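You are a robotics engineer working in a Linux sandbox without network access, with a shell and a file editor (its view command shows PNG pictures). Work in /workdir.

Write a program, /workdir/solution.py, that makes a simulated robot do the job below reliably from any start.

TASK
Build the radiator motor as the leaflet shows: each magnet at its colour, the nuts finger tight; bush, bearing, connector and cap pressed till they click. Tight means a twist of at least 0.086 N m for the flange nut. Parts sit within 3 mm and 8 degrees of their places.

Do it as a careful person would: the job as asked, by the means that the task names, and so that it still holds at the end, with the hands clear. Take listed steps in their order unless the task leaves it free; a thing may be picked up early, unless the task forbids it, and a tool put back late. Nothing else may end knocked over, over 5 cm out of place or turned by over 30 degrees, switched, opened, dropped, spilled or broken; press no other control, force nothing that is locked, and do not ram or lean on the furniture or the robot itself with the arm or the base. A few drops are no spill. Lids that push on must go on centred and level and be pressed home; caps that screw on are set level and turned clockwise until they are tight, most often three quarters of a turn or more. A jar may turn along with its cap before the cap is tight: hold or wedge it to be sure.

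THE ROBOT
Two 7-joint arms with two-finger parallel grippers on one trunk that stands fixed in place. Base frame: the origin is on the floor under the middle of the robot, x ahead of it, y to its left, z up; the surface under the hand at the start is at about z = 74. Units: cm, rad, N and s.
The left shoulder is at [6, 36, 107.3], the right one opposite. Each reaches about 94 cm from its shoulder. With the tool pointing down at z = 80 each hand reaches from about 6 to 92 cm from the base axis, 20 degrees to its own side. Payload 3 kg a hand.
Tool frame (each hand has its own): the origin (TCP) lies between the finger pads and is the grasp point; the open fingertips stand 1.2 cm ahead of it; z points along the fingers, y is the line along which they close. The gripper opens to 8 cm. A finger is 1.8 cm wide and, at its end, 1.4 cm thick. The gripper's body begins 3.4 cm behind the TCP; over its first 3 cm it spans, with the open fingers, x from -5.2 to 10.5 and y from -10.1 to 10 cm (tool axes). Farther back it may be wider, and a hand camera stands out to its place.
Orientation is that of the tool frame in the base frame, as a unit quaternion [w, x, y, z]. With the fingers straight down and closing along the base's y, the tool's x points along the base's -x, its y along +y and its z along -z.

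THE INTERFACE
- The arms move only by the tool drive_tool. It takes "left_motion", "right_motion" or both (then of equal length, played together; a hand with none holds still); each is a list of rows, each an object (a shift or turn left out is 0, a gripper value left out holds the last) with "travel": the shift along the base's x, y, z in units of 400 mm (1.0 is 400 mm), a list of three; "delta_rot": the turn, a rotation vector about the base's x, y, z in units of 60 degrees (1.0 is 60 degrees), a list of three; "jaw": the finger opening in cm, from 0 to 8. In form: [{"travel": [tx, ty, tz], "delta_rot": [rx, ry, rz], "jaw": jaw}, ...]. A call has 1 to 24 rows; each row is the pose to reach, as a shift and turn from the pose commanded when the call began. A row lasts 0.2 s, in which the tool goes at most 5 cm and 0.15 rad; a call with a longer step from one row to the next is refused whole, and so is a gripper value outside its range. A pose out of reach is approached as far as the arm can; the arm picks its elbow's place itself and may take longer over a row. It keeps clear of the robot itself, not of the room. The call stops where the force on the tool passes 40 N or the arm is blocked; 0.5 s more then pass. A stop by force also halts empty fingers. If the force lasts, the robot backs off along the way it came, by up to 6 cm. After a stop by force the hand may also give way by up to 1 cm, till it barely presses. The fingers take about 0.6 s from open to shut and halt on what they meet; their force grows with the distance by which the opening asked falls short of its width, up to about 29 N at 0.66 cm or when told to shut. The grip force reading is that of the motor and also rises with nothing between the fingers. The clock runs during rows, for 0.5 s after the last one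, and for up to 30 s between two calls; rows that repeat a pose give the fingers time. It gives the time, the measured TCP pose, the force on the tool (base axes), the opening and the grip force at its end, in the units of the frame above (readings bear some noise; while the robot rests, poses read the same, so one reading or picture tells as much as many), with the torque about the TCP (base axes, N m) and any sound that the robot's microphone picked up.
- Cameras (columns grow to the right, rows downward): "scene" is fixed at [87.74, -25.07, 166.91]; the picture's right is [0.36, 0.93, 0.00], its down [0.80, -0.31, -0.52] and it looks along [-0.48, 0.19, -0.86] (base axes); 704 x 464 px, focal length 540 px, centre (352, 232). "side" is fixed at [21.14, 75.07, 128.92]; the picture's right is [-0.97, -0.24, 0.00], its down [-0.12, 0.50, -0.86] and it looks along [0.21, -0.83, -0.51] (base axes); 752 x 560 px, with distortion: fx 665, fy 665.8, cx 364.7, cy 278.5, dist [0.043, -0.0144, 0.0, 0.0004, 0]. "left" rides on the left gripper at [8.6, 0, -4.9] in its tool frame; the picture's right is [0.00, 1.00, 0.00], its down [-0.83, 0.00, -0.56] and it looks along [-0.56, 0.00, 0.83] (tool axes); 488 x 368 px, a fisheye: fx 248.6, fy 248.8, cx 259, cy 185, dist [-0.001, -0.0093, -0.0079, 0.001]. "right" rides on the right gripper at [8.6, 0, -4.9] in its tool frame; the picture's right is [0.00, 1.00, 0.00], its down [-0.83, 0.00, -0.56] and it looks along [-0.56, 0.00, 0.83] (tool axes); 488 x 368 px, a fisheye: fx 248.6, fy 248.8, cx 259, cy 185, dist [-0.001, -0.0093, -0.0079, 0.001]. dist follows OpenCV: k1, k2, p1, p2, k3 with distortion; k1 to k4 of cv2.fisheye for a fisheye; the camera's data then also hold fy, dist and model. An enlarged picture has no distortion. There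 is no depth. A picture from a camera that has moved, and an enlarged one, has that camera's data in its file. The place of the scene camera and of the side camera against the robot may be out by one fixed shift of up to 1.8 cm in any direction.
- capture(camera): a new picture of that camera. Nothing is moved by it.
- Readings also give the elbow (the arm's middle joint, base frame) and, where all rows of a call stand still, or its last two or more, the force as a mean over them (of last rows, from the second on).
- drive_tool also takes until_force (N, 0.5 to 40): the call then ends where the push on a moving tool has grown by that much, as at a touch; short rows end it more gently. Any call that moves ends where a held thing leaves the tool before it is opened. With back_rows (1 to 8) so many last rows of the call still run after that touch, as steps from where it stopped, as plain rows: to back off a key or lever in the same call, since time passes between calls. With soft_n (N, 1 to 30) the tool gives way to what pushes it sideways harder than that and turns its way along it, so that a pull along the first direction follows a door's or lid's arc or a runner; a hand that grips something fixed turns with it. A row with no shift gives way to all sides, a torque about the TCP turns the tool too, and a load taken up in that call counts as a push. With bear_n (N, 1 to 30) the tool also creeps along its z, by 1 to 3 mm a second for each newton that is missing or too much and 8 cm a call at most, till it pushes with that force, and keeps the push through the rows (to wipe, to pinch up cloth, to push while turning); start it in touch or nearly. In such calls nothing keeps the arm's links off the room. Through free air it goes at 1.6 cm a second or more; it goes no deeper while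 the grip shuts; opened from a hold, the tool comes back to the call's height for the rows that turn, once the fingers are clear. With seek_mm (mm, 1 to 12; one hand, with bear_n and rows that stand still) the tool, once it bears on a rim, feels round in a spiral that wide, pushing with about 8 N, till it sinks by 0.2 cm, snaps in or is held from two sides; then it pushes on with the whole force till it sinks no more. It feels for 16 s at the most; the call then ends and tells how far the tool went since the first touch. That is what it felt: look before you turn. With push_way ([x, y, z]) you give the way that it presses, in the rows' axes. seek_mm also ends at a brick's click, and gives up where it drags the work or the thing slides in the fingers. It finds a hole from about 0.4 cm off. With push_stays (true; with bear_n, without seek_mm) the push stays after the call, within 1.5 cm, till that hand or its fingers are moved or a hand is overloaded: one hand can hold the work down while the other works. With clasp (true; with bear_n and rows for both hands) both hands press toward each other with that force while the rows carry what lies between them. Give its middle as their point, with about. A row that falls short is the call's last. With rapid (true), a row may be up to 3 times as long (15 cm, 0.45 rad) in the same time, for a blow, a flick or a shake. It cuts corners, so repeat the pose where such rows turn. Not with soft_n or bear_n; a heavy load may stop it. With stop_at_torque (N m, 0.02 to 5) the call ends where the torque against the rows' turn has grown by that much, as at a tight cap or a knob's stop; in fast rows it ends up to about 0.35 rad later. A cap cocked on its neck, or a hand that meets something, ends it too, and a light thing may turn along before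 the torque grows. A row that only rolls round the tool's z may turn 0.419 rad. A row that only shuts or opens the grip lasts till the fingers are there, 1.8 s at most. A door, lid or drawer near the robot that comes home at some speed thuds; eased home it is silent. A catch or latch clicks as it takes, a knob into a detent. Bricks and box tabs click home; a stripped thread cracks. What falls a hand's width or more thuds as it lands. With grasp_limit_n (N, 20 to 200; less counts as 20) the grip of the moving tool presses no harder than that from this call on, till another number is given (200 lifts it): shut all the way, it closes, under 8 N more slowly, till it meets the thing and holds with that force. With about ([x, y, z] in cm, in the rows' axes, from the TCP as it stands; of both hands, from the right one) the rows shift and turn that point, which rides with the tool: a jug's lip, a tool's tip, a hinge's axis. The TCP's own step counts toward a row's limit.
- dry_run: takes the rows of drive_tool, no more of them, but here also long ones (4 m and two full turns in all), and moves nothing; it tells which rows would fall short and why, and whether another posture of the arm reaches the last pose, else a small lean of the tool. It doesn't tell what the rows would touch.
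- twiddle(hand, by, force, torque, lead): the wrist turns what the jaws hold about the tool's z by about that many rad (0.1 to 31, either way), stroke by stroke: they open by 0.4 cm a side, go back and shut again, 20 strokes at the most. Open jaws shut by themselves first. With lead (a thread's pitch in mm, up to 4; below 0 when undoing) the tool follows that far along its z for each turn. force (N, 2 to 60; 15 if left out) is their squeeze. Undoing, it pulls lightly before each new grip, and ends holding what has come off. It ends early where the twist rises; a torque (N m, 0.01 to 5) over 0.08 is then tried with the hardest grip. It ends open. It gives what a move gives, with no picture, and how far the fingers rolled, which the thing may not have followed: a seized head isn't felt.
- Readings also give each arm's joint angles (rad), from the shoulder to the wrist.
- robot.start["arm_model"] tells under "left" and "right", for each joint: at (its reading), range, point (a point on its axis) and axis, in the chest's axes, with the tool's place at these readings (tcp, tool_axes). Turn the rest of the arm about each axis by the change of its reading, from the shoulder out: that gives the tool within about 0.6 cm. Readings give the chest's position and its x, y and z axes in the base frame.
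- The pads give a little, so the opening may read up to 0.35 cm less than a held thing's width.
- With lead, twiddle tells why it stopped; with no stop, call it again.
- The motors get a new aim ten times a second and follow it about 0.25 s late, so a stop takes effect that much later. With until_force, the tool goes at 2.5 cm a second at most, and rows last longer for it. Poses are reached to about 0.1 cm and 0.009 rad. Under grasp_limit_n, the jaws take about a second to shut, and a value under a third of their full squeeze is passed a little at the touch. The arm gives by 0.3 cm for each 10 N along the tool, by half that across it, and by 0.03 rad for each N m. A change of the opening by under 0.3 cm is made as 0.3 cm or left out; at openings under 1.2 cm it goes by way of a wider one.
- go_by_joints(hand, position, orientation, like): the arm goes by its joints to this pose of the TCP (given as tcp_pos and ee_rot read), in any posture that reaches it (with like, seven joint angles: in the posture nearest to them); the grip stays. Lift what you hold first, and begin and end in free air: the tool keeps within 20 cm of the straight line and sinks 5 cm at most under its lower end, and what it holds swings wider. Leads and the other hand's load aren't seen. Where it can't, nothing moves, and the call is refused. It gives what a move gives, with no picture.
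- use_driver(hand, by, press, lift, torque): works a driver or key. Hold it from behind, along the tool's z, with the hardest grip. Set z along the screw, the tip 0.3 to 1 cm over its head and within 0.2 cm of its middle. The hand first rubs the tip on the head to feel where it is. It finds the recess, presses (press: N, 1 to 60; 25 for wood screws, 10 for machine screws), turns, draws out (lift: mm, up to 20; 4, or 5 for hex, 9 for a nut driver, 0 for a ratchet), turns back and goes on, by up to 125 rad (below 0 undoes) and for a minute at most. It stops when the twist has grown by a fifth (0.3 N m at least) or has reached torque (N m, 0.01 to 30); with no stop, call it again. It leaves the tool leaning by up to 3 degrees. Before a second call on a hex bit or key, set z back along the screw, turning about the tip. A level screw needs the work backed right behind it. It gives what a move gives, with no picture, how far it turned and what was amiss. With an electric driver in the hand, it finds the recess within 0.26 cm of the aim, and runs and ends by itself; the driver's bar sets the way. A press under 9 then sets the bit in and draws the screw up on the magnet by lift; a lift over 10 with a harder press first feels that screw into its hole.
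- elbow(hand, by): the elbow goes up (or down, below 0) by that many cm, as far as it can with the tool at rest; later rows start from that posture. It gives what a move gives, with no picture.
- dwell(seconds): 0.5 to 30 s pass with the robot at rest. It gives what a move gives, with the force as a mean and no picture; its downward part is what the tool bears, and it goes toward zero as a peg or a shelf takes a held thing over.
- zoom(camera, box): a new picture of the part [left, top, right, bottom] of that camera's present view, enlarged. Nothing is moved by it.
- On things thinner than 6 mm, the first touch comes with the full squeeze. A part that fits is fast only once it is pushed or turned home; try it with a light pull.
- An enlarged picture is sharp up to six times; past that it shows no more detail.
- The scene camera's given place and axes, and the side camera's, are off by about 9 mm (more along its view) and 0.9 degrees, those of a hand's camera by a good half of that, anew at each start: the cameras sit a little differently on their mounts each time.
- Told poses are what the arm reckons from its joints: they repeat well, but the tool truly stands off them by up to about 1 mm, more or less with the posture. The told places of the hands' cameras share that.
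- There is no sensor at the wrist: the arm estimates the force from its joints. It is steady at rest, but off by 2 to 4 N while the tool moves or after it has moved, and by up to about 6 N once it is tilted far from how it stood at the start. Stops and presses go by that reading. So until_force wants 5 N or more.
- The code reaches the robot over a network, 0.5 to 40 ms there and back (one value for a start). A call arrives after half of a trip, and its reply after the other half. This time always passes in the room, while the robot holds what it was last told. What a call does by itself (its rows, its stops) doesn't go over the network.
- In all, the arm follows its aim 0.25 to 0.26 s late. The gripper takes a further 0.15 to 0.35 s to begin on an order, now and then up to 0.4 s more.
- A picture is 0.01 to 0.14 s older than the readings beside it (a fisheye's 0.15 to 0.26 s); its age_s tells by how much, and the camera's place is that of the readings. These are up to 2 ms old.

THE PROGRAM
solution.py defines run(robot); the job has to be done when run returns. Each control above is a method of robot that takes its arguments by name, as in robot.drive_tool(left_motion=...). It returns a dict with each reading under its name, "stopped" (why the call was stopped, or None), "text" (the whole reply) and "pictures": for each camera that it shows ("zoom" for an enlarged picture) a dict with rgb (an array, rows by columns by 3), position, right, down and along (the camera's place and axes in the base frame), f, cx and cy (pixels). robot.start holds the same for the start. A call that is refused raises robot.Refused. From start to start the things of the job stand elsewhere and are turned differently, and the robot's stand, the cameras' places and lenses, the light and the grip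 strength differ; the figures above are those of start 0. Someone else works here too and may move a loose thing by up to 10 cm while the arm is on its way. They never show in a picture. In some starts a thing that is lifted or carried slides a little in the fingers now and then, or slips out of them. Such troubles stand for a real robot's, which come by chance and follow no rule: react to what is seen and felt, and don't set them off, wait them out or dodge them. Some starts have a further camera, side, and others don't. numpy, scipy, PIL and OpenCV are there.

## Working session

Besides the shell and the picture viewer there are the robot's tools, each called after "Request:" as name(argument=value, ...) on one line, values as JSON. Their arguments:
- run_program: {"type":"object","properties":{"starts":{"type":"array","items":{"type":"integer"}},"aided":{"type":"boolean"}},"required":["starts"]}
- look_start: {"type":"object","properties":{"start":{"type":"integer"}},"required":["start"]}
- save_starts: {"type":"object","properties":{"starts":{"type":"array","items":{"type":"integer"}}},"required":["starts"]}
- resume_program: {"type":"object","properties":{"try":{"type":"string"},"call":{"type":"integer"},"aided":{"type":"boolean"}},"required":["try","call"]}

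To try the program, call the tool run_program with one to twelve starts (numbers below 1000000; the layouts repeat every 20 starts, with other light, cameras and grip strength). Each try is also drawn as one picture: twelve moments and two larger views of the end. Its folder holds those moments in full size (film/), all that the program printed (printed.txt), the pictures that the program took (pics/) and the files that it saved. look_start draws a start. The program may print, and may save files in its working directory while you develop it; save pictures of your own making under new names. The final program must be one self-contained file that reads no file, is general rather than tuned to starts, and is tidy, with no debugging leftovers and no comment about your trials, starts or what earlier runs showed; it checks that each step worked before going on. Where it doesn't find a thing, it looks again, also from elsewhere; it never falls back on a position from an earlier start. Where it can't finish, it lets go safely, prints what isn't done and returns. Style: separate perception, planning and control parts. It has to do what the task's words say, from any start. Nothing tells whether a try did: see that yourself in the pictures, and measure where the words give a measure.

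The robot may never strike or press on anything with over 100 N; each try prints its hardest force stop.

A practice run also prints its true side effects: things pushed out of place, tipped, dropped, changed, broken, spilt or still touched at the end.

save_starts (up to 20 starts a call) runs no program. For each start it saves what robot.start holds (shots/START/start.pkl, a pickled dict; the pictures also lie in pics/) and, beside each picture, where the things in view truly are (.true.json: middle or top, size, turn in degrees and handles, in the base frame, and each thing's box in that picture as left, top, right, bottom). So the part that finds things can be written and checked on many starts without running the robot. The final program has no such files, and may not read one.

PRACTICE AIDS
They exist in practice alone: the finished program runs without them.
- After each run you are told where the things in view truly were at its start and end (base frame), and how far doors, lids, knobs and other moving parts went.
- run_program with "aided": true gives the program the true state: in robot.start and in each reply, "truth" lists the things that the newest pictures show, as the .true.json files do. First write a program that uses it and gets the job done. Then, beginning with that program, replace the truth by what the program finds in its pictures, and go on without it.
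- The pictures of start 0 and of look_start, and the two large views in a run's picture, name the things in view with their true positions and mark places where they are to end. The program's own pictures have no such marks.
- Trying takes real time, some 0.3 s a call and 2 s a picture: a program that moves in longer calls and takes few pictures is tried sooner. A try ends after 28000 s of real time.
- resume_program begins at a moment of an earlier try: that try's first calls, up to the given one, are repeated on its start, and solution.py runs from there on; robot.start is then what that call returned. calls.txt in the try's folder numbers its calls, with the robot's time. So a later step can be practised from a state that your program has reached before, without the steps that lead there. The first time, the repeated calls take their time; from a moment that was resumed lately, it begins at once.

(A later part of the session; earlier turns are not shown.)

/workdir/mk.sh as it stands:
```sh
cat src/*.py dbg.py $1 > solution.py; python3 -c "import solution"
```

```bash
cd /workdir && sed -n 1,370p src/h_job.py
```

```text
# =============================================================================
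# Control: both arms over the bench
# =============================================================================

# Where a hand is to go, its opening there, how far a held part hangs below it, and the pose it will go on to.
Trip = collections.namedtuple("Trip", "target jaw hang onward", defaults=[None, 0.0, None])


class Crew:
    """The two arms, of which one works over the bench while the other waits at its side."""

    # Until the housing is found, the hands keep high and the wall is taken to stand close by.
    BLIND_HEIGHT, BLIND_ROOM = 104, [(WALL, pose((50, 8, TABLE_HEIGHT)))]

    def __init__(self, robot):
        self.link = Link(robot)
        self.arms = [Arm(self.link, side) for side in ("left", "right")]
        self.bench = self.busy = None

    @property
    def cruise(self):
        return self.bench.housing[2, 3] + CRUISE if self.bench else self.BLIND_HEIGHT

    def space(self, arm, without=None):
        return Space(self.bench.bodies(without) if self.bench else self.BLIND_ROOM, arm.sign)

    def arms_for(self, point):
        """The arms that may work at a point, the handier first."""
        arms = [arm for arm in self.arms if arm.sign * point[1] > -16]
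        return sorted(arms, key=lambda arm: -arm.sign * point[1] - 6 * (arm is self.busy))

    def park(self, arm):
        self.steer(arm, Trip(pose((40, 38 * arm.sign, 104), attitude(0)), WIDE_OPEN))

    def claim(self, arm):
        """Sends the other arm aside."""
        if self.busy not in (None, arm):
            self.park(self.busy)
        self.busy = arm

    def way(self, arm, angles, start, trip, urgent=False):
        """The poses up, the stages across and the poses down for a trip, and the posture at its end; None if barred.

        If it is urgent, the way across may in the last resort be one leap of the joints, made higher up.
        """
        room = Space(self.bench.bodies() + self.bench.ground(), arm.sign) if self.bench else self.space(arm)
        beyond = [] if trip.onward is None else path([trip.target, trip.onward], arm.sign)
        opening = max(arm.opening, trip.jaw or 0)
        for lift in (0, 5, 12) if urgent else (0,):
            means = arm.linkage.leap if lift else arm.linkage.stages
            legs = route(start, trip.target, opening, self.space(arm), self.cruise + trip.hang + lift)
            if legs:
                up, across, down = legs
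                risen = arm.linkage.rise(angles, up, room, urgent or np.array_equal(angles, arm.angles))
                staged = risen is not None and means(risen, across, down + beyond, room)
                if staged:
                    note_leap(lift, arm, trip.target)
                    return up, staged[0], down, staged[1]
        note("no way", arm.side, start[:3, 3], trip.target[:3, 3], wrist_angles(trip.target, arm.sign) / DEG, angles)
        return None

    def reaches(self, arm, *trips):
        """Whether an arm can make these trips in turn."""
        angles, ends = arm.angles, [trip.target if trip.onward is None else trip.onward for trip in trips]
        for start, trip in zip([arm.tool] + ends, trips):
            way = self.way(arm, angles, start, trip)
            if way is None:
                return False
            angles = way[-1]
        return arm.reaches(*ends)

    def travel(self, arm, trip):
        self.claim(arm)
        self.steer(arm, trip)

    def steer(self, arm, trip):
        """Makes a trip; the way across is planned anew from the posture in which the arm gets to its height."""
        for _ in range(2):
            way = self.way(arm, arm.angles, arm.tool, trip, urgent=True)
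            if way is None:
                raise Trouble(f"there is no free way for the {arm.side} hand")
            up, stages, down, _ = way
            if not up or arm.error(up[-1])[0] < 1:
                break
            arm.go(up)
        for postures, poses in stages:
            for posture in postures:
                arm.swing(poses[0], posture)
            if len(poses) > 1 or trip.jaw is not None and abs(trip.jaw - arm.opening) > 0.3:
                arm.go(poses, trip.jaw)
        if down:
            arm.go(down)
        note_drift(arm, way[3], trip.onward)


class Scout:
    """Goes and looks: at the bench, at loose parts and at the motor."""

    # Middles, in the housing's frame, of the patches in which the bench is searched.
    PATCHES = ((-12, 8), (14, 8), (14, 36), (-12, 36), (-12, -18), (17, -18), (17, -45), (-12, -45))

    def __init__(self, crew):
        self.crew = crew
        self.red_marks = None

    @property
    def bench(self):
        return self.crew.bench

    def survey(self):
        """Finds the housing and the leaflet, calibrates both cameras and lists the loose parts."""
        crew = self.crew
        left, right = crew.arms
        crew.park(right)
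        crew.park(left)
        (left_pose, left_views), (right_pose, right_views) = map(self.calibrate, crew.arms)
        left.bias = (right_pose - left_pose)[:3, 3]
        for view in left_views:
            view.tool = shifted(view.tool, left.bias)
            view.set_mount(left.mount)
        housing = pose(right_pose[:3, 3], turn(heading(left_pose[:3, 0] + right_pose[:3, 0]) * Z))
        crew.bench = Bench(housing, find_leaflet([left_views[0], right_views[0]], housing).pose)
        self.red_marks = red_marks(left_views[1:] + right_views[1:], housing)
        note("bench", show(housing), show(crew.bench.leaflet), left.bias, self.red_marks)
        self.sweep(self.PATCHES[4:] + self.PATCHES[:4], 33)

    def overview(self, arm):
        """A wide view of the bench and the housing's rough pose in it."""
        for x, y, height in ((50, 0, 41), (46, 10, 38), (46, -10, 38), (42, 0, 45)):
            point = vec(x, y, TABLE_HEIGHT + MAT_HEIGHT)
            self.crew.travel(arm, Trip(viewpoint(point, height, 0, 26 * DEG, CAMERA_LEAN - 26 * DEG)))
            view = arm.look(point, 30)
            housing = find_housing(view, point[2])
            if housing is not None:
                return view, housing
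        raise Trouble("the housing was not found")

    def calibrate(self, arm):
        """Sets the arm's camera mount; returns the housing's pose as that arm reckons it, and the views."""
        overview, housing = self.overview(arm)
        if self.bench is None:
            self.crew.bench = Bench(housing, find_leaflet([overview], housing).pose)
        for offset in (0, 15, -15):
            middle, views = apply(housing, 3 * Z), []
            for yaw, lean, distance in ((0, 34, 26), (-45, 5, 22), (45, -5, 22), (135, 5, 22)):
                tool = viewpoint(middle, distance, arm.sign * (offset - yaw) * DEG, lean * DEG)
                self.crew.travel(arm, Trip(tool, WIDE_OPEN))
                views.append(arm.look(middle, 8.5))
            arm.mount, housing, match = calibrate(views, housing)
            note("calibrated", arm.side, show(housing), round(match, 2))
            if match > 0.45:
                housing[2, 3] = self.feel_level(arm, housing)
                arm.mount, housing, _ = calibrate(views, housing, 0.02)
                note("recalibrated", arm.side, show(housing), show(inverse(MOUNT) @ arm.mount))
                overview.set_mount(arm.mount)
                return housing, [overview] + views
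        raise Trouble(f"the {arm.side} camera could not be calibrated")

    def feel_level(self, arm, housing):
        """The mat's height in the arm's reckoning, from a light touch of the fingertips on the housing's rim."""
        tool = pose(apply(housing, (-4.96, 0, RIM + TIP)), attitude(0))
        self.crew.travel(arm, Trip(shifted(tool, 1.5 * Z), 0))
        touched = not arm.creep(-2.4 * Z, 0.8, 6)
        if touched:
            arm.press(7)
        error = (arm.tool - tool)[2, 3]
        note("felt", touched, error, arm.force)
        arm.move(shifted(tool, 3 * Z))
        return housing[2, 3] + (error if touched and abs(error) < 0.6 else 0)

    def go_over(self, arm, point, distance, yaw=None, without=None):
        """Takes the camera to where it looks down on a point."""
        yaw = heading(point - SHOULDERS[arm.sign]) - arm.sign * 0.3 if yaw is None else yaw
        self.crew.claim(arm)
        for parked in (False, True):
            if parked:
                self.crew.park(arm)
            tools = lookouts(point, distance, yaw, self.crew.space(arm, without), self.crew.cruise - 1.5)
            for tool in itertools.islice(tools, 12):
                if self.crew.reaches(arm, Trip(tool, WIDE_OPEN)):
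                    return self.crew.travel(arm, Trip(tool, WIDE_OPEN))
        raise Trouble(f"the {arm.side} camera cannot get a view")

    def explore(self, arm, point, half, name=None):
        """Brings the list of things round a point up to date; returns the new ones.

        With a name, it looks no further than the close neighbours once such a part is found.
        """
        bench, tried = self.bench, []
        for thing in bench.loose:
            thing.views = []
        scan = Scan(arm.look(point, half), bench)
        for thing in scan.missing(bench.loose):
            note("gone", thing.name, thing.middle)
            bench.loose.remove(thing)
            bench.puzzles.append(thing.middle)
        bench.puzzles = [place for place in bench.puzzles if flat_distance(place, point) > 3]
        found = scan.recognise(scan.zone(point, 1.3 * half), LOOKS[:2])
        bench.loose += found
        while len(tried) < 16:
            within = 6 if any(thing.name == name for thing in found) else 1.5 * half
            blobs = ranked((-flat_distance(place, point), place, reach) for place, reach in scan.blobs()
                           if all(flat_distance(place, other) > 1 for other in tried))
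            if not blobs or -blobs[0][0] > within:
                break
            _, place, reach = blobs[0]
            tried.append(place)
            close = Scan(arm.look(place, np.clip(reach + 1.8, 3.3, 10)), bench)
            close.hide([(thing.shape, thing.pose) for thing in bench.loose], 0.3)
            things = close.recognise(close.zone(place, reach + 0.7))
            scan.hide([(thing.shape, thing.pose) for thing in things], 0.4)
            found += things
            bench.loose += things
            bench.puzzles = [other for other in bench.puzzles if flat_distance(other, place) > 2]
            if not things:
                note("puzzle", place, round(reach, 1))
                bench.puzzles.append(place)
        note("found", *[f"{t.name} {t.middle.round(1)} t{t.tilt / DEG:.0f} {t.score:.2f};" for t in found])
        return found

    def sweep(self, patches, distance, name=None, yaw=None):
        """Explores patches of the bench, till a part of that name is known."""
        for x, y in patches:
            point = apply(self.bench.housing, (x, y, 0))
            arm = self.crew.arms_for(point)[0]
            try:
                self.go_over(arm, point, distance, yaw)
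                self.explore(arm, point, 0.53 * distance)
            except Trouble:
                note("patch left out", point)
                continue
            if any(thing.name == name for thing in self.bench.loose):
                return

    def find(self, name):
        """The known parts of a name; if there is none, the bench is searched again, from other places too."""
        grid = [(x, y) for y in range(-50, 50, 16) for x in (-15, 1, 21) if x < 10 or abs(y) > 15]
        for patches, distance, yaw in (([], 0, None), (self.PATCHES, 31, 0.5), ([], 0, -0.5), (grid, 21, None)):
            parts = [thing for thing in self.bench.loose if thing.name == name]
            if not parts:
                note("searching", name, len(self.bench.puzzles))
                self.bench.doubt_surplus()
                puzzles = [self.bench.local(place)[:2] for place in self.bench.puzzles[::-1][:12]]
                self.sweep(patches or puzzles, distance or 20, name, yaw)
                parts = [thing for thing in self.bench.loose if thing.name == name]
            if parts:
                return parts
        raise Trouble(f"no {name} was found")

    def inspect(self, arm, thing, yaw):
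        """Looks for a thing afresh from close above; returns it as it lies now, or None if it is not there."""
        try:
            self.go_over(arm, thing.middle, 20 + 1.3 * max(thing.shape.radius - 3, 0), yaw, thing)
        finally:
            self.bench.loose.remove(thing)
        found = self.explore(arm, thing.middle, 13, thing.name)
        near = ranked((5 - flat_distance(other.middle, thing.middle), other)
                      for other in found if other.name == thing.name)
        if not near or near[0][0] < 0:
            return None
        thing = near[0][1]
        if thing.name not in SMALL:
            thing.views = [arm.look(thing.middle, thing.shape.radius + 1.5)]
            others = self.bench.near(thing.middle, 10, thing)
            thing.pose = locate(thing.views, thing.kind, thing.middle, 0.7, self.bench, others, thing.pose).pose
        note("top", thing.name, show(thing.pose), round(thing.tilt / DEG))
        return thing

    def confirm(self, arm, thing):
        """Refines a thing's pose with a slanting view from the waiting hand; returns whether it held."""
        views = thing.views[:1] + [arm.look(thing.middle, thing.shape.radius + 1)]
        others = self.bench.near(thing.middle, 10, thing)
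        if self.bench.on_motor(thing):
            found = fit_perched(views, thing.kind, thing.pose, others)
        else:
            found = locate(views, thing.kind, thing.middle, 0.5, self.bench, others, thing.pose)
        change = inverse(thing.pose) @ found.pose
        note("two", thing.name, show(found.pose), show(change), round(found.match, 2))
        if found.match < 0.3:
            raise Trouble(f"the {thing.name} is not where it was")
        thing.pose = found.pose
        return np.linalg.norm(change[:3, 3]) < 0.8 and np.linalg.norm(turn_of(change[:3, :3])) < 12 * DEG

    def see_held(self, hold):
        """Updates the pose of a part in the hand."""
        arm, shape = hold.arm, hold.thing.shape
        middle = apply(hold.pose, shape.middle)
        view = arm.look(middle, shape.radius + 0.8)
        found = fit_held(view, shape, hold.inside, self.bench.near(middle, 8))
        inside = inverse(view.tool) @ found.pose
        note("held", (inside - hold.inside)[:3, 3], show(inside @ inverse(hold.inside))[3:], round(found.match, 2))
        if found.match < 0.25:
            raise Trouble(f"the {hold.thing.name} is not seen in the hand")
        hold.inside = inside

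    def see_motor(self, arm, shape, T):
        """A view of the motor, which a part at T may hide, and the housing's pose in it."""
        view = arm.look(apply(self.bench.housing, 4 * Z), 8.5)
        found = fit_motor(view, self.bench, [(shape, T)])
        note("motor", show(inverse(self.bench.housing) @ found.pose), round(found.match, 2))
        return view, found.pose if found.match > 0.25 else self.bench.housing

    def check(self, arm, name, seat):
        """Whether a part that was let go sits in its seat; if not, it is listed as loose again."""
        bench, thing = self.bench, Thing(name, self.bench.housing @ seat)
        view, housing = self.see_motor(arm, thing.shape, thing.pose)
        others = [(bench.motor(), housing)]
        found = fit_seated(view, thing.kind, housing @ seat, others)
        note("CHECK", name, show(inverse(housing @ seat) @ found.pose), round(found.match, 2))
        if not sits(found, housing @ seat):
            self.go_over(arm, thing.middle, 20, arm.yaw + np.pi / 2)
            thing.views = [arm.look(thing.middle, thing.shape.radius + 2), view]
            found = fit_perched(thing.views, thing.kind, found.pose, others)
            note("CHECK2", name, show(inverse(housing @ seat) @ found.pose), round(found.match, 2))
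        if sits(found, housing @ seat):
            return True
        if found.match > 0.3:
            thing.pose = found.pose
            bench.loose.append(thing)
        return False


# =============================================================================
# Control: handling parts
# =============================================================================

def trip_down(tool, height, thing, inside):
    """The trip that brings a held thing to that height over the tool pose at which it is to be let go."""
    hang = max(apply(inside, thing.shape.points)[:, 2].max() - TIP, 0)
    return Trip(shifted(tool, height * Z), None, hang, tool)


class Hold:
    """A part in a hand, with its pose in the tool frame."""

    def __init__(self, arm, thing, grip):
        self.arm, self.thing, self.grip = arm, thing, grip
        self.inside = inverse(arm.tool) @ thing.pose

    @property
    def pose(self):
        return self.arm.tool @ self.inside

    @property
    def intact(self):
        least = self.grip.shut + 0.12 if self.thing.kind in SOFT else max(self.grip.width - 0.45, 0.15)
        return least < self.arm.opening < self.grip.width + 0.25

    def tool_for(self, T):
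        return T @ inverse(self.inside)


class Handler:
    """Takes parts, sets them upright where needed, and lets them go."""

    def __init__(self, crew, scout):
        self.crew, self.scout = crew, scout
        self.hold = None
        self.tried = []  # tool poses from which the part has been shoved or could not be taken
        self.placed = []  # tool poses at which it has been set down

    @property
    def bench(self):
        return self.crew.bench

    def fetch(self, name, seats):
        """Takes a part of that name with a grip in which it can go to one of the seats."""
        thing, failures, self.tried, self.placed = None, 0, [], []
```

```bash
cd /workdir && sed -n 370,720p src/h_job.py
```

```text
        thing, failures, self.tried, self.placed = None, 0, [], []
        for _ in range(30):
            candidates, tool = [thing] if thing else self.scout.find(name), None
            try:
                if thing is None:
                    arm, thing = self.single_out(candidates, seats)
                    if thing is None:
                        continue
                arm, grip, set_down = self.plan(arm, thing, seats)
                if grip is None:
                    self.shove(arm, thing)
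                    thing = None
                    continue
                tool = thing.pose @ grip.tool
                if self.approach(arm, thing, grip):
                    self.take(arm, thing, grip)
                    if set_down is None:
                        return self.hold
                    self.put_down(set_down)
                    self.placed.append(set_down)
                    thing = None
            except Trouble as trouble:
                print(f"The {name} has to be taken again: {trouble}.")
                self.recover()
                thing, failures = None, failures + 1
                self.tried += [] if tool is None else [tool]
                if failures > 8:
                    break
        raise Trouble(f"the {name} could not be taken")

    def single_out(self, things, seats):
        """The arm and the part to go for, seen afresh; the part is None if it has gone from its place."""
        middle = self.bench.housing[:3, 3]
        options = []
        for thing in things:
            for rank, arm in enumerate(self.crew.arms_for(thing.middle)):
                grips = Planner(self.bench, thing, arm.sign).direct_grips(seats)
                yaw = wrist_angles(thing.pose @ grips[0][1].tool, arm.sign)[0] if grips else None
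                options.append((100 * bool(grips) - 15 * rank - flat_distance(thing.middle, middle), arm, thing, yaw))
        _, arm, thing, yaw = ranked(options)[0]
        if self.bench.on_motor(thing):
            return self.crew.busy, thing
        return arm, self.scout.inspect(arm, thing, yaw)

    def plan(self, first, thing, seats):
        """The arm, its grip (None if there is none) and, unless the part can go straight on, where to set it down."""
        arms = [first] + [arm for arm in self.crew.arms_for(thing.middle) if arm is not first]
        for shunned, arm in itertools.product((self.tried, []) if self.tried else ([],), arms):
            planner = Planner(self.bench, thing, arm.sign)
            for _, grip in unlike(planner.direct_grips(seats), thing, shunned)[:4]:
                if self.crew.reaches(arm, self.trip_to_grip(arm, thing, grip)):
                    return arm, grip, None
            moves = itertools.islice(self.moves(arm, planner, shunned), 100)
            for grip, tool in preferred(moves, lambda move: self.promising(arm, planner, *move, seats)):
                trips = self.trip_to_grip(arm, thing, grip), trip_down(tool, 1.5, thing, inverse(grip.tool))
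                if self.crew.reaches(arm, *trips):
                    note("stand up", round(grip.width, 2), wrist_angles(thing.pose @ grip.tool, arm.sign) / DEG, tool[:3, 3], wrist_angles(tool, arm.sign) / DEG)
                    return arm, grip, tool
        return first, None, None

    def moves(self, arm, planner, shunned):
        """Grips within the arm's reach, each with tool poses for letting go that have not been used before."""
        for _, grip, lean, height in unlike(planner.tipping_grips(), planner.thing, shunned)[:20]:
            if self.crew.reaches(arm, self.trip_to_grip(arm, planner.thing, grip)):
                tools = (tool for tool in planner.set_downs(grip, lean, height)
                         if not alike(tool, self.placed, 3, 20 * DEG))
                yield from ((grip, tool) for tool in itertools.islice(tools, 24))

    def promising(self, arm, planner, grip, tool, seats):
        """Whether the arm can go on with a part that it lets go of at that tool pose."""
        thing, grips = planner.prospects(tool @ inverse(grip.tool), seats)
        trips = (self.trip_to_grip(arm, thing, next_grip) for next_grip in grips[:8:2])
        return any(self.crew.way(arm, arm.angles, arm.tool, trip) for trip in trips)

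    def shove(self, arm, thing):
        """Pushes a part aside with the shut fingers."""
        shoves = [] if self.bench.on_motor(thing) else Planner(self.bench, thing, arm.sign).shoves()
        for _, first, last in [shove for shove in shoves if not alike(shove[1], self.tried, 1, 14 * DEG)][:24]:
            trip = Trip(first @ pose(-3.5 * Z), 0, onward=first)
            if self.crew.reaches(arm, trip):
                self.tried.append(first)
                self.crew.travel(arm, trip)
                if arm.creep((first - arm.tool)[:3, 3], 2.0):
                    arm.creep((last - first)[:3, 3], 2.0)
                    thing.pose = shifted(thing.pose, 0.8 * (arm.tool - first)[:3, 3])
                    arm.move(shifted(arm.tool, 0.1 * (first - last)[:3, 3]))
                note("shoved", thing.name, first[:3, 3], arm.tool[:3, 3], arm.force)
                return arm.move(arm.tool @ pose(-3.5 * Z))
        raise Trouble("there is no room for the fingers")

    def trip_to_grip(self, arm, thing, grip):
        """The trip that ends just short of a grip, with the fingers wide enough apart to let the part be seen."""
        tool, wide = thing.pose @ grip.tool, max(grip.opened, min(2 * thing.shape.radius, 4))
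        waiting = tool @ pose(-3.5 * Z)
        return Trip(waiting, wide if self.crew.space(arm).room(waiting, wide) > 0.3 else grip.opened, onward=tool)

    def approach(self, arm, thing, grip):
        """Brings the hand just short of a grip; returns whether the part proves to lie so that the grip holds good."""
        self.crew.travel(arm, self.trip_to_grip(arm, thing, grip))
        planner = Planner(self.bench, thing, arm.sign)
        return self.scout.confirm(arm, thing) and planner.fits(thing.pose @ grip.tool, grip.opened)

    def take(self, arm, thing, grip):
        tool = thing.pose @ grip.tool
        clear = min(TIP - apply(inverse(grip.tool), thing.shape.points)[:, 2].min() + 0.4, 3)
        arm.move(tool @ pose(-clear * Z), jaw=grip.opened)
        arm.settle(tool @ pose(-clear * Z), 0.06, 2)
        if not arm.creep((tool - arm.tool)[:3, 3], 1.3):
            short = -(inverse(tool) @ arm.tool)[2, 3]
            note("blocked", (inverse(tool) @ arm.tool)[:3, 3], arm.force)
            if short > 0.22:
                arm.move(tool @ pose(-3.5 * Z))
                raise Trouble("the fingers met something on their way down")
            tool = tool @ pose(-(max(short, 0) + 0.08) * Z)
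        arm.settle(tool, 0.05, 2)
        note("at grasp", (inverse(tool) @ arm.tool)[:3, 3], arm.force, wrist_angles(tool, arm.sign) / DEG)
        hold = Hold(arm, thing, grip)
        arm.grasp(grip.shut)
        note("shut", arm.opening, arm.read("grasp_force"), arm.force)
        if not hold.intact:
            arm.grip(grip.opened)
            arm.move(tool @ pose(-3.5 * Z))
            raise Trouble("the fingers did not close on it as planned")
        self.bench.loose.remove(thing)
        self.hold = hold

    def let_go(self, back):
        """Takes the load off the hand, opens it and draws it back along the fingers."""
        hold, self.hold = self.hold, None
        hold.arm.relieve()
        hold.arm.grip(hold.grip.opened)
        hold.arm.move(hold.arm.tool @ pose(-back * Z))

    def put_down(self, tool):
        hold = self.hold
        self.crew.travel(hold.arm, trip_down(tool, 1.5, hold.thing, hold.inside))
        self.lower(tool)

    def lower(self, tool):
        """Lets go of the held part at a tool pose just below, or where it comes to rest on the way."""
        hold = self.hold
        hold.arm.creep((tool - hold.arm.tool)[:3, 3], 1.2, 7)
        note("put down", (hold.arm.tool - tool)[:3, 3], hold.arm.force)
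        hold.thing.pose = hold.pose
        self.bench.loose.append(hold.thing)
        self.let_go(3.5)

    def recover(self):
        """Frees the hand after a mishap: a part still held is set down, one that fell is looked for below."""
        hold = self.hold
        if hold is None:
            return
        arm, thing = hold.arm, hold.thing
        if hold.intact:
            planner = Planner(self.bench, thing, arm.sign)
            grip = Grip(inverse(hold.inside), hold.grip.width)
            merit, *release = planner.release(hold.inside, release_leans(grip.width))
            for tool in itertools.islice(planner.set_downs(grip, *release), 16) if merit is not None else ():
                if self.crew.reaches(arm, trip_down(tool, 1.5, thing, hold.inside)):
                    return self.put_down(tool)
            lowest = apply(hold.pose, thing.shape.points)[:, 2].min()
            return self.lower(shifted(arm.tool, (self.bench.level(arm.tool[:3, 3]) - lowest) * Z))
        self.hold = None
        thing.pose = pose((*hold.pose[:2, 3], self.bench.housing[2, 3]))
        self.bench.loose.append(thing)


# =============================================================================
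# Control: building the motor
# =============================================================================

class Builder:
    """Works through the leaflet."""

    # Offsets along the tool's x and y to try in turn; the camera judges a held part less well along x.
    PROBES = ((0, 0), (0, 0), (0.12, 0), (-0.12, 0), (0, 0.12), (0, -0.12), (0.24, 0), (-0.24, 0))
    TWISTS = (0.13, 0.15)  # N m, to run a nut down and to make sure of it
    THREAD_PITCH = 0.1

    def __init__(self, robot):
        self.crew = Crew(robot)
        self.scout = Scout(self.crew)
        self.handler = Handler(self.crew, self.scout)
        self.steps = leaflet_steps(QUARTERS[:2])

    @property
    def bench(self):
        return self.crew.bench

    def build(self):
        self.scout.survey()
        self.steps = leaflet_steps(self.scout.red_marks)
        for name, seats in self.steps:
            while seats:
                self.add(name, seats)
                print(f"Fitted: {name}.")

    def left_over(self):
        return [f"{len(seats)} x {name}" for name, seats in self.steps if seats]

    def withdraw(self):
        """Sets down what is still held and takes the hands clear."""
        try:
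            self.handler.recover()
            if self.crew.busy:
                self.crew.park(self.crew.busy)
        except Trouble as trouble:
            print(f"The hand could not be taken all the way back: {trouble}.")

    def add(self, name, seats):
        """Builds a part into one of the seats, and strikes that seat from the list."""
        for _ in range(6):
            hold = self.handler.fetch(name, seats)
            try:
                seat, index = self.install(hold, seats)
                if self.scout.check(hold.arm, name, seat):
                    self.bench.built.append(Thing(name, seat))
                    del seats[index]
                    return
                print(f"The {name} does not sit right yet.")
            except Trouble as trouble:
                print(f"The {name} did not go in: {trouble}.")
                self.handler.recover()
        raise Trouble(f"the {name} would not go in")

    def install(self, hold, seats):
        """Brings the held part into a seat; returns that seat and its index, also if the part fell just there."""
        seat, index, trip = self.choose_seat(hold, seats)
        try:
            self.crew.travel(hold.arm, trip)
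            self.fasten(hold, seat)
        except Trouble as trouble:
            if hold.intact or flat_distance(hold.pose[:3, 3], (self.bench.housing @ seat)[:3, 3]) > 2:
                raise
            print(f"The {hold.thing.name} was let go too early: {trouble}.")
            self.handler.hold = None
        return seat, index

    def choose_seat(self, hold, seats):
        """A seat that the held part can be brought to, its index and the trip there."""
        seatings = Planner(self.bench, hold.thing, hold.arm.sign).seatings(seats, hold.grip)
        way = WAYS[hold.thing.kind]
        for _, seat, index in seatings[:16]:
            tool = hold.tool_for(shifted(self.bench.housing @ seat, way.release * Z))
            trip = trip_down(tool, way.entry + 1.2 - way.release, hold.thing, hold.inside)
            if self.crew.reaches(hold.arm, trip):
                return seat, index, trip
        raise Trouble("the hand has no room at the seat")

    def fasten(self, hold, seat):
        """Lowers the held part into its seat, makes it fast there and leaves the hand above it."""
        arm, kind, link = hold.arm, hold.thing.kind, self.crew.link
        snaps = link.snaps
        seated = self.engage(hold, seat)
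        if kind in SNAP_FITS:
            for force in (12, 21, 28):
                arm.press(force)
                note("press", force, (hold.pose - seated)[:3, 3], arm.force, link.snaps - snaps)
                if link.snaps > snaps:
                    break
        if kind == "nut":
            self.tighten(hold, seated)
        else:
            self.handler.let_go(4.5)
        if kind in SNAP_FITS and link.snaps == snaps:
            self.push_home(arm, hold.thing, seated, snaps)
            if link.snaps == snaps:
                print(f"No click was heard from the {kind}.")

    def engage(self, hold, seat):
        """Lowers the held part till it has entered its seat; returns the seat's pose as this arm sees it."""
        arm, way = hold.arm, WAYS[hold.thing.kind]
        for k, (x, y) in enumerate(self.PROBES):
            if k < 2 or not hold.intact:
                self.scout.see_held(hold)
                seated = self.scout.see_motor(arm, hold.thing.shape, hold.pose)[1] @ seat
            lowest = shifted(hold.tool_for(self.bench.housing @ seat), way.release * Z)
            if self.crew.space(arm).room(lowest, hold.grip.width) < -0.1:
                raise Trouble("it has slid too far in the fingers")
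            tool = hold.tool_for(seated) @ pose((x, y, 0))
            if way.aside:
                outward = 0.3 * bearing(heading((seated - self.bench.housing)[:3, 3]))
                arm.settle(shifted(tool, outward + (way.entry + 0.25) * Z), 0.1, 2)
                arm.creep((way.aside - (arm.tool - tool)[2, 3]) * Z, 0.8)
            arm.settle(shifted(tool, (way.entry + 0.25 if way.aside is None else (arm.tool - tool)[2, 3]) * Z))
            arm.creep(((tool - arm.tool)[2, 3] + way.release - 0.08) * Z, 1.0 if way.entry > 2 else 0.6)
            height = (arm.tool - tool)[2, 3]
            note("down", k, (arm.tool - tool)[:3, 3], arm.force, arm.opening)
            if height < way.engaged:
                return seated
            arm.move(shifted(tool, (way.entry + 0.6) * Z))
        raise Trouble("it stays on the edge of its seat")

    def push_home(self, arm, thing, seated, snaps):
        """Presses on a part with the fingertips till it clicks."""
        tool = pose(apply(seated, (thing.shape.points[:, 2].max() + TIP) * Z), attitude(arm.yaw))
        arm.move(shifted(tool, 3 * Z), jaw=1.3 if thing.kind == "bearing" else 0)
        arm.move(shifted(tool, 1.3 * Z))
        arm.creep(-1.4 * Z, 0.8)
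        arm.press(20)
        arm.press(30)
        if self.crew.link.snaps == snaps:
            arm.creep(-0.25 * Z, 0.5, 12)
        note("pushed", (arm.tool - tool)[:3, 3], arm.force, self.crew.link.snaps - snaps)
        arm.relieve()
        arm.move(shifted(tool, 4 * Z))
        arm.grip(5)

    def tighten(self, hold, seated):
        """Runs the nut down its stud with the fingers till it is tight; a nut that jams on the way is eased back."""
        arm = hold.arm
        self.handler.hold = None
        arm.relieve()
        arm.grip(hold.grip.opened)
        height, tight, wrist_roll = (hold.pose - seated)[2, 3], False, arm.angles[6]
        for _ in range(6):
            height, stopped = self.turn_nut(arm, seated, height, 25, self.TWISTS[0])
            if stopped and height > 0.3:
                height, _ = self.turn_nut(arm, seated, height, -4, self.TWISTS[1])
            elif stopped:
                self.turn_nut(arm, seated, height, 2, self.TWISTS[1])
                tight = True
                break
        arm.move(shifted(arm.tool, 4.5 * Z))
        arm.unwind(wrist_roll)
        if not tight:
            print("A nut could not be felt to go tight.")

    def turn_nut(self, arm, seated, height, by, twist):
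        """Turns a nut that stands that high over its seat; returns its new height and whether the twist rose."""
        place = apply(seated, (GRIPS["nut"][0].tool[2, 3] + max(height, 0.1)) * Z)
        arm.settle(pose(place, attitude(arm.yaw)))
        reply = self.crew.link.call("twiddle", hand=arm.side, by=by, force=15, torque=twist,
                                    lead=np.sign(by) * 10 * self.THREAD_PITCH)
        height -= np.sign(by) * self.THREAD_PITCH * abs(reply["fingers rolled"]) / (2 * np.pi)
        note("twiddle", twist, round(height, 2), (arm.tool - seated)[:3, 3], extra(reply))
        if by < 0:
            arm.grip(GRIPS["nut"][0].opened)
        return height, "twist" in (reply["stopped"] or "")


def run(robot):
    builder = Builder(robot)
    try:
        builder.build()
    except Trouble as trouble:
        print(f"Stopped, as {trouble}. Not fitted: {', '.join(builder.left_over())}.")
    finally:
        builder.withdraw()
```

```bash
cd /workdir && cat t30.py; echo -----; cat t31.py; echo ----; cat dbg.py
```

```text
# random placements round the mat's edges and near the robot: can the planner get each part to a seat?
exec(open('t12.py').read().split('for s in map(int')[0])
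def note(*a): pass
seed=int(sys.argv[1]); N=int(sys.argv[2]); only=sys.argv[3:] 
start=pickle.load(open('shots/10/start.pkl','rb'))
benches={}
for s in (20,22,23,28):
    V,H=loadc(s); benches[s]=(H,find_leaflet([V[0],V[5]],H).pose)
def settle(name,R,xy,b):
    sh=SHAPES[name.split()[-1]]; T=pose((*xy,0),R); P=apply(T,sh.points); d=b.mat_depth(P)
    if d.max()>-0.05 and b.mat_depth(apply(T,sh.middle))<0.3: return None
    return Thing(name,shifted(T,(b.level(apply(T,sh.middle))-P[:,2].min())*Z)).righted()
for n in range(seed,seed+N):
    if only and only[0].isdigit() and str(n) not in only: continue
    rng=np.random.default_rng(n); H,LF=benches[rng.choice(list(benches))]; b=Bench(H,LF)
    steps=leaflet_steps(QUARTERS[1::2]); k=rng.choice([0,1,1,3,4,5,5,5,6,7,8,9,9,9,10,11,11]); name,seats=steps[k]
    if only and not only[0].isdigit() and name.split()[-1] not in only: continue
    for nm,ss in steps[:k]: b.built+=[Thing(nm,s) for s in ss]
    kind=name.split()[-1]; sh=SHAPES[kind]; rests=RESTS[kind]
    while True:
        R=turn(rng.uniform(0,7)*Z)@rests[0 if rng.random()<0.5 or kind=='armature' else rng.integers(len(rests))][0]
        side=1 if kind in('magnet','plate','shield') else -1
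        xy=apply(H,(rng.uniform(-22,-15) if rng.random()<.6 else rng.uniform(-22,24),side*rng.uniform(-8,46),0))[:2]
        t=settle(name,R,xy,b)
        if t is None or b.local(apply(t.pose,sh.points))[:,0].min()<TABLE_FRONT: continue
        if Space(b.fixtures(),1).gap(sh,t.pose,2.5)>=2.5 and not (b.local(t.middle)[0]>12 and abs(b.local(t.middle)[1])<23): break
    b.loose=[t]; first=t
    crew=Crew.__new__(Crew); crew.arms=[FakeArm('left'),FakeArm('right')]; crew.bench=crew.busy=None
    for a in crew.arms: crew.park(a)
    crew.bench=b; scout=Scout(crew); hd=Handler(crew,scout); B=Builder.__new__(Builder); B.crew=crew
    scout.inspect=lambda arm,thing,yaw: (scout.go_over(arm,thing.middle,20,yaw,thing),thing)[1]
    scout.confirm=lambda arm,thing: True
    log=[]; t0=time.time()
    try:
        for k in range(8):
            arm,t=hd.single_out(b.loose,seats)
            arm,g,sd=hd.plan(arm,t,seats)
            if g is None:
                arm.creep=lambda shift,*a,arm=arm: (arm.move(shifted(arm.tool,shift)),True)[1]; arm.force=0
                hd.shove(arm,t); log.append('shove'); continue
            hd.approach(arm,t,g); arm.move(t.pose@g.tool); arm.opening=g.width
            hold=Hold(arm,t,g); b.loose.remove(t)
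            if sd is None: break
            crew.travel(arm,trip_down(sd,1.5,t,hold.inside)); arm.move(sd); hd.placed.append(sd); log.append('move' if g.opened<max(g.width+.9,1.5) else 'wide')
            T=hold.pose; axis=np.abs(T[2,:3]).argmax(); R=turn_between(T[:3,axis]*np.sign(T[2,axis]),Z)@T[:3,:3]
            b.loose.append(Thing(name,pose(vec(*T[:2,3],H[2,3]+depth_below(R,t.shape.points)),R)).righted()); arm.move(arm.tool@pose(-3.5*Z))
        else: raise Trouble('endless')
        seat,i,_t=B.choose_seat(hold,seats); crew.travel(hold.arm,_t); res='ok'
    except Trouble as e:
        res=f'TROUBLE {e}'
        if only and only[0].isdigit(): import traceback; traceback.print_exc(); print([(a.angles,show(a.tool)) for a in crew.arms])
    print(n,name,first.middle.round(1),'tilt',round(first.tilt/DEG),'depth',round(float(b.mat_depth(first.middle)),1),log,res,round(time.time()-t0),flush=True)
-----
from dev import *
start=pickle.load(open('shots/10/start.pkl','rb'))
L=Linkage(start['arm_model']['left'],pose(start['chest position']),1); print(L.low,L.high)
for s,q in ((28,[2.13,0.719,-0.896,2.522,2.65,-0.019,-1.247]),(22,[-0.159,0.64,0.361,2.308,-1.967,-0.371,0.563])):
    V,H=loadc(s); b=Bench(H,find_leaflet([V[0],V[5]],H).pose); q=np.array(q)
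    S=L.frames(q)[0]; T=pose((40,38,104),attitude(0))
    legs=route(S,T,2,Space(b.bodies(),1),H[2,3]+12); print('legs',legs and [len(l) for l in legs])
    room=Space(b.bodies()+b.ground(),1); print(L.leeway(q,room).round(1))
    for t in sum(legs,[])[:14]:
        q=L.solve(q,t)
        if q is None: print('none'); break
        print('  ',t[:3,3].round(1),q.round(2),np.minimum(L.leeway(q,room),9).round(1),round(stretch(t,1),1))
----


# ---- development hooks ----
import pickle as _pk, time as _tm
np.set_printoptions(suppress=True, linewidth=220, precision=2)
_VIEWS = []
_look, _call = Arm.look, Link.call
def _look2(self, point, half):
    v = _look(self, point, half)
    import sys
    v.number = len(_VIEWS)
    _VIEWS.append(dict(v._picture, rgb=cv2.imencode('.png',v._picture['rgb'])[1], truth=Link.last.get('truth'), hand=self.side, tag=sys._getframe(1).f_code.co_name, opening=self.opening, mount=self.mount, bias=self.bias.copy(), point=np.array(point), call=Link.count))
    with open('views.pks', 'ab') as f: _pk.dump(_VIEWS[-1], f)
    _VIEWS[-1] = None
    return v
Link.count = 0; Link.last = {}
def _call2(self, control, **a):
    r = _call(self, control, **a); Link.count += 1; Link.last = r
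    with open('replies.txt', 'a') as f:
        f.write(f"#{Link.count} {control} { {k: (v if 'motion' not in k else (len(v), np.round(np.array(v[-1]['travel'])*40,2).tolist(), v[-1].get('jaw'))) for k, v in a.items()} }\n{r['text']}\n")
    return r
_vinit = View.__init__
def _vinit2(self, picture, *a, **k): _vinit(self, picture, *a, **k); self._picture = picture
View.__init__ = _vinit2
Arm.look, Link.call = _look2, _call2
def show(T): return np.r_[T[:3,3],turn_of(T[:3,:3])/DEG].round(2)
import builtins as _b
def note(*a):
    with open('notes.txt', 'a') as f: _b.print(f'[{Link.count} v{len(_VIEWS)-1}]', *a, file=f)
def print(*a):
    note('>>', *a)
    if not str(a[0]).startswith('Fitted'): _b.print(*a)
def extra(r): return [l for l in r['text'].split('\n') if not l.startswith(('left_','right_','chest','t:')) and 'joints allow' not in l]
def note_rivals(r): pass
_run = run
def run(robot):
    t0 = _tm.process_time()
    try: _run(robot)
    finally:
        import resource
        note('cpu', round(_tm.process_time() - t0), 't', Link.last.get('t'), 'MB', resource.getrusage(resource.RUSAGE_SELF).ru_maxrss // 1024)
def note_drift(arm, foreseen, onward):
    d = np.linalg.norm(arm.linkage.frames(foreseen)[1][3] - arm.linkage.frames(arm.angles)[1][3])
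    if onward is None and d > 1.5: note('drift', arm.side, round(d, 1), arm.angles, foreseen)
def note_leap(lift, arm, target):
    if lift: note('leap', lift, arm.side, target[:3,3].round(), (wrist_angles(target, arm.sign) / DEG).round())
```

```bash
cd /workdir && cat t12.py; export OMP_NUM_THREADS=1; sh mk.sh; python3 t31.py
```

```text
# chain the planned ways through a whole build, with a stand-in for the robot that only tracks joints
from dev import *
start=pickle.load(open('shots/10/start.pkl','rb'))
class FakeArm:
    def __init__(s,side):
        s.side,s.sign=side,1 if side=='left' else -1
        s.linkage=Linkage(start['arm_model'][side],pose(start['chest position']),s.sign)
        s.angles=np.array(start[side+'_joint angles']); s.opening=8; s.swings=0
    @property
    def tool(s): return s.linkage.frames(s.angles)[0]
    def reaches(s,*t): return True
    error=Arm.error
    def go(s,poses,jaw=None):
        s.angles=functools.reduce(lambda q,T: (lambda r: q if r is None else r)(s.linkage.solve(q,T)),poses,s.angles); s.most=max(getattr(s,'most',0),abs(s.angles[2])); s.opening=s.opening if jaw is None else jaw
    def move(s,*t): s.go(path((s.tool,)+t,s.sign))
    def swing(s,t,p): s.angles=p; s.swings+=1
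def note_drift(*a): pass
for s in map(int,sys.argv[1:]):
    V,H=loadc(s); b=Bench(H,find_leaflet([V[0],V[5]],H).pose)
    b.loose=[Thing(*a) for a in pickle.load(open(f'cache/loose{s}.pkl','rb'))]
    crew=Crew.__new__(Crew); crew.arms=[FakeArm('left'),FakeArm('right')]; crew.bench=crew.busy=None
    t0=time.time(); print('==',s,show(H)[:2])
    for a in crew.arms: crew.park(a)
    crew.bench=b; scout=Scout(crew); hd=Handler(crew,scout); B=Builder.__new__(Builder); B.crew=crew
    for a in crew.arms:
        crew.travel(a,Trip(viewpoint(vec(50,0,74.9),41,0,26*DEG,CAMERA_LEAN-26*DEG)))
        for yaw,lean,d in ((0,34,26),(-45,5,22),(45,-5,22),(135,5,22)): crew.travel(a,Trip(viewpoint(apply(H,3*Z),d,-a.sign*yaw*DEG,lean*DEG),8))
    for x,y in Scout.PATCHES:
        p=apply(H,(x,y,0))
        try: scout.go_over(crew.arms_for(p)[0],p,33)
        except Trouble as e: print('patch',x,y,e)
    scout.inspect=lambda arm,thing,yaw: (scout.go_over(arm,thing.middle,20,yaw,thing),thing)[1]
    scout.confirm=lambda arm,thing: True
    for name,seats in leaflet_steps(QUARTERS[1::2]):
        while seats and any(t.name==name for t in b.loose):
            try:
                hd.placed=[]
                for k in range(5):
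                    arm,t=hd.single_out([t for t in b.loose if t.name==name],seats)
                    arm,g,sd=hd.plan(arm,t,seats)
                    if g is None: raise Trouble('no grip')
                    hd.approach(arm,t,g); arm.move(t.pose@g.tool); arm.opening=g.width
                    hold=Hold(arm,t,g); b.loose.remove(t)
                    if sd is None: break
                    crew.travel(arm,trip_down(sd,1.5,t,hold.inside)); arm.move(sd); hd.placed.append(sd)
                    T=hold.pose; axis=np.abs(T[2,:3]).argmax(); R=turn_between(T[:3,axis]*np.sign(T[2,axis]),Z)@T[:3,:3]
                    b.loose.append(Thing(name,pose(vec(*T[:2,3],H[2,3]+depth_below(R,t.shape.points)),R)).righted()); arm.move(arm.tool@pose(-3.5*Z))
                if k>1 or sd is not None: print('  MANY',name,k)
                seat,i,_t=B.choose_seat(hold,seats); B.crew.travel(hold.arm,_t); b.built.append(Thing(name,seat)); del seats[i]
            except Trouble as e:
                print('  TROUBLE',name,t.middle.round(1),e); b.loose=[x for x in b.loose if x is not t]; seats.pop()
    print('swings',[a.swings for a in crew.arms],[round(float(a.most),2) for a in crew.arms],round(time.time()-t0))
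[-2.862 -1.728 -2.862  0.105 -2.862 -0.576 -3.648] [2.862 1.728 2.862 3.037 2.862 3.124 2.077]
legs [7, 13, 0]
[13.2 18.8 37.9 10.5  2.8 10.5 46.6  4.1 30.1  1. ]
   [32.9 11.2 81. ] [ 2.15  0.68 -0.92  2.53  2.63 -0.04 -1.26] [9.  9.  9.  9.  3.2 9.  9.  3.5 9.  1. ] 23.7
   [32.9 11.2 81.7] [ 2.16  0.65 -0.94  2.54  2.62 -0.06 -1.26] [9.  9.  9.  9.  3.4 9.  9.  3.2 9.  1. ] 23.4
   [32.9 11.2 82.8] [ 2.17  0.62 -0.97  2.55  2.61 -0.09 -1.27] [9.  9.  9.  9.  3.7 9.  9.  2.6 9.  1. ] 22.9
   [33.6 10.3 83.6] [ 2.15  0.59 -0.96  2.52  2.58 -0.12 -1.28] [9.  9.  9.  9.  4.2 8.5 9.  2.7 9.  1. ] 23.7
   [34.5  9.  84.9] [ 2.09  0.54 -0.94  2.47  2.55 -0.18 -1.3 ] [9.  9.  9.  9.  4.9 7.3 9.  3.3 9.  1. ] 24.8
   [35.6  7.6 86.2] [ 2.02  0.5  -0.89  2.41  2.52 -0.24 -1.32] [9.  9.  9.  9.  5.4 6.1 9.  4.2 9.  1. ] 26.2
   [36.2  6.8 87. ] [ 1.98  0.48 -0.86  2.38  2.51 -0.27 -1.34] [9.  9.  9.  9.  5.6 5.4 9.  4.7 9.  1. ] 27.0
   [36.2  6.8 87. ] [ 1.98  0.48 -0.86  2.38  2.51 -0.27 -1.34] [9.  9.  9.  9.  5.6 5.4 9.  4.7 9.  1. ] 27.0
   [36.8  7.7 87.7] [ 1.92  0.42 -0.84  2.39  2.49 -0.29 -1.38] [9.  9.  9.  9.  6.  5.1 9.  5.1 9.  1. ] 26.8
   [37.9  8.8 88.9] [ 1.78  0.33 -0.77  2.38  2.49 -0.33 -1.47] [9.  9.  9.  9.  6.1 4.2 9.  6.7 9.  1. ] 26.8
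   [39.7 11.3 90.8] [ 1.51  0.22 -0.62  2.36  2.56 -0.4  -1.71] [9.  9.  9.  9.  4.6 3.  9.  9.  9.  1. ] 26.8
   [41.2 14.4 92.7] [ 1.27  0.14 -0.53  2.32  2.72 -0.45 -2.03] [9.  9.  9.  9.  1.4 1.9 9.  9.  9.  1. ] 26.8
   [42.2 18.1 94.5] [ 1.02  0.09 -0.43  2.3   2.86 -0.52 -2.32] [ 9.   9.   9.   9.  -1.4  0.5  9.   9.   9.   1. ] 26.8
none
legs [4, 16, 0]
[52.7 20.4 48.6 14.8 16.5  3.5 28.9 14.8 28.6  1. ]
   [42.  10.1 81.1] [-0.11  0.59  0.32  2.31 -1.99 -0.41  0.62] [9.  9.  9.  9.  9.  2.7 9.  9.  9.  1. ] 31.9
   [42.  10.1 83.3] [-0.06  0.52  0.28  2.31 -2.03 -0.46  0.71] [9.  9.  9.  9.  9.  1.6 9.  9.  9.  1. ] 31.3
   [42.  10.1 85.7] [-0.    0.45  0.23  2.3  -2.09 -0.52  0.81] [9.  9.  9.  9.  9.  0.6 9.  9.  9.  1. ] 30.8
   [42.  10.1 87. ] [ 0.02  0.42  0.22  2.3  -2.11 -0.54  0.86] [9.  9.  9.  9.  9.  0.1 9.  9.  9.  1. ] 30.6
   [42.  10.1 87. ] [ 0.02  0.42  0.22  2.3  -2.11 -0.54  0.86] [9.  9.  9.  9.  9.  0.1 9.  9.  9.  1. ] 30.6
   [41.9 11.  87.5] [ 0.02  0.38  0.21  2.33 -2.11 -0.53  0.89] [9.  9.  9.  9.  9.  0.4 9.  9.  9.  1. ] 29.9
   [41.8 12.3 88.3] [ 0.02  0.33  0.18  2.37 -2.11 -0.51  0.95] [9.  9.  9.  9.  9.  0.7 9.  9.  9.  1. ] 28.8
   [41.7 14.4 89.6] [ 0.06  0.24  0.12  2.41 -2.17 -0.49  1.11] [9.  9.  9.  9.  9.  1.1 9.  9.  9.  1. ] 27.2
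   [42.5 16.2 90.9] [ 0.13  0.19  0.05  2.39 -2.29 -0.49  1.35] [9.  9.  9.  9.  9.  1.2 9.  9.  9.  1. ] 27.0
   [43.3 18.  92.2] [ 0.21  0.14 -0.03  2.35 -2.46 -0.5   1.65] [9.  9.  9.  9.  6.7 1.  7.1 9.  9.  1. ] 27.0
   [43.7 20.1 93.5] [ 0.27  0.11 -0.09  2.32 -2.62 -0.52  1.93] [9.  9.  9.  9.  3.4 0.5 1.6 9.  9.  1. ] 27.0
   [43.9 22.2 94.8] [ 0.86  0.1  -0.71  2.31 -2.66 -0.57  2.08] [ 9.   9.   9.   9.   2.6 -0.4 -1.4  7.9  9.   1. ] 27.0
none
```

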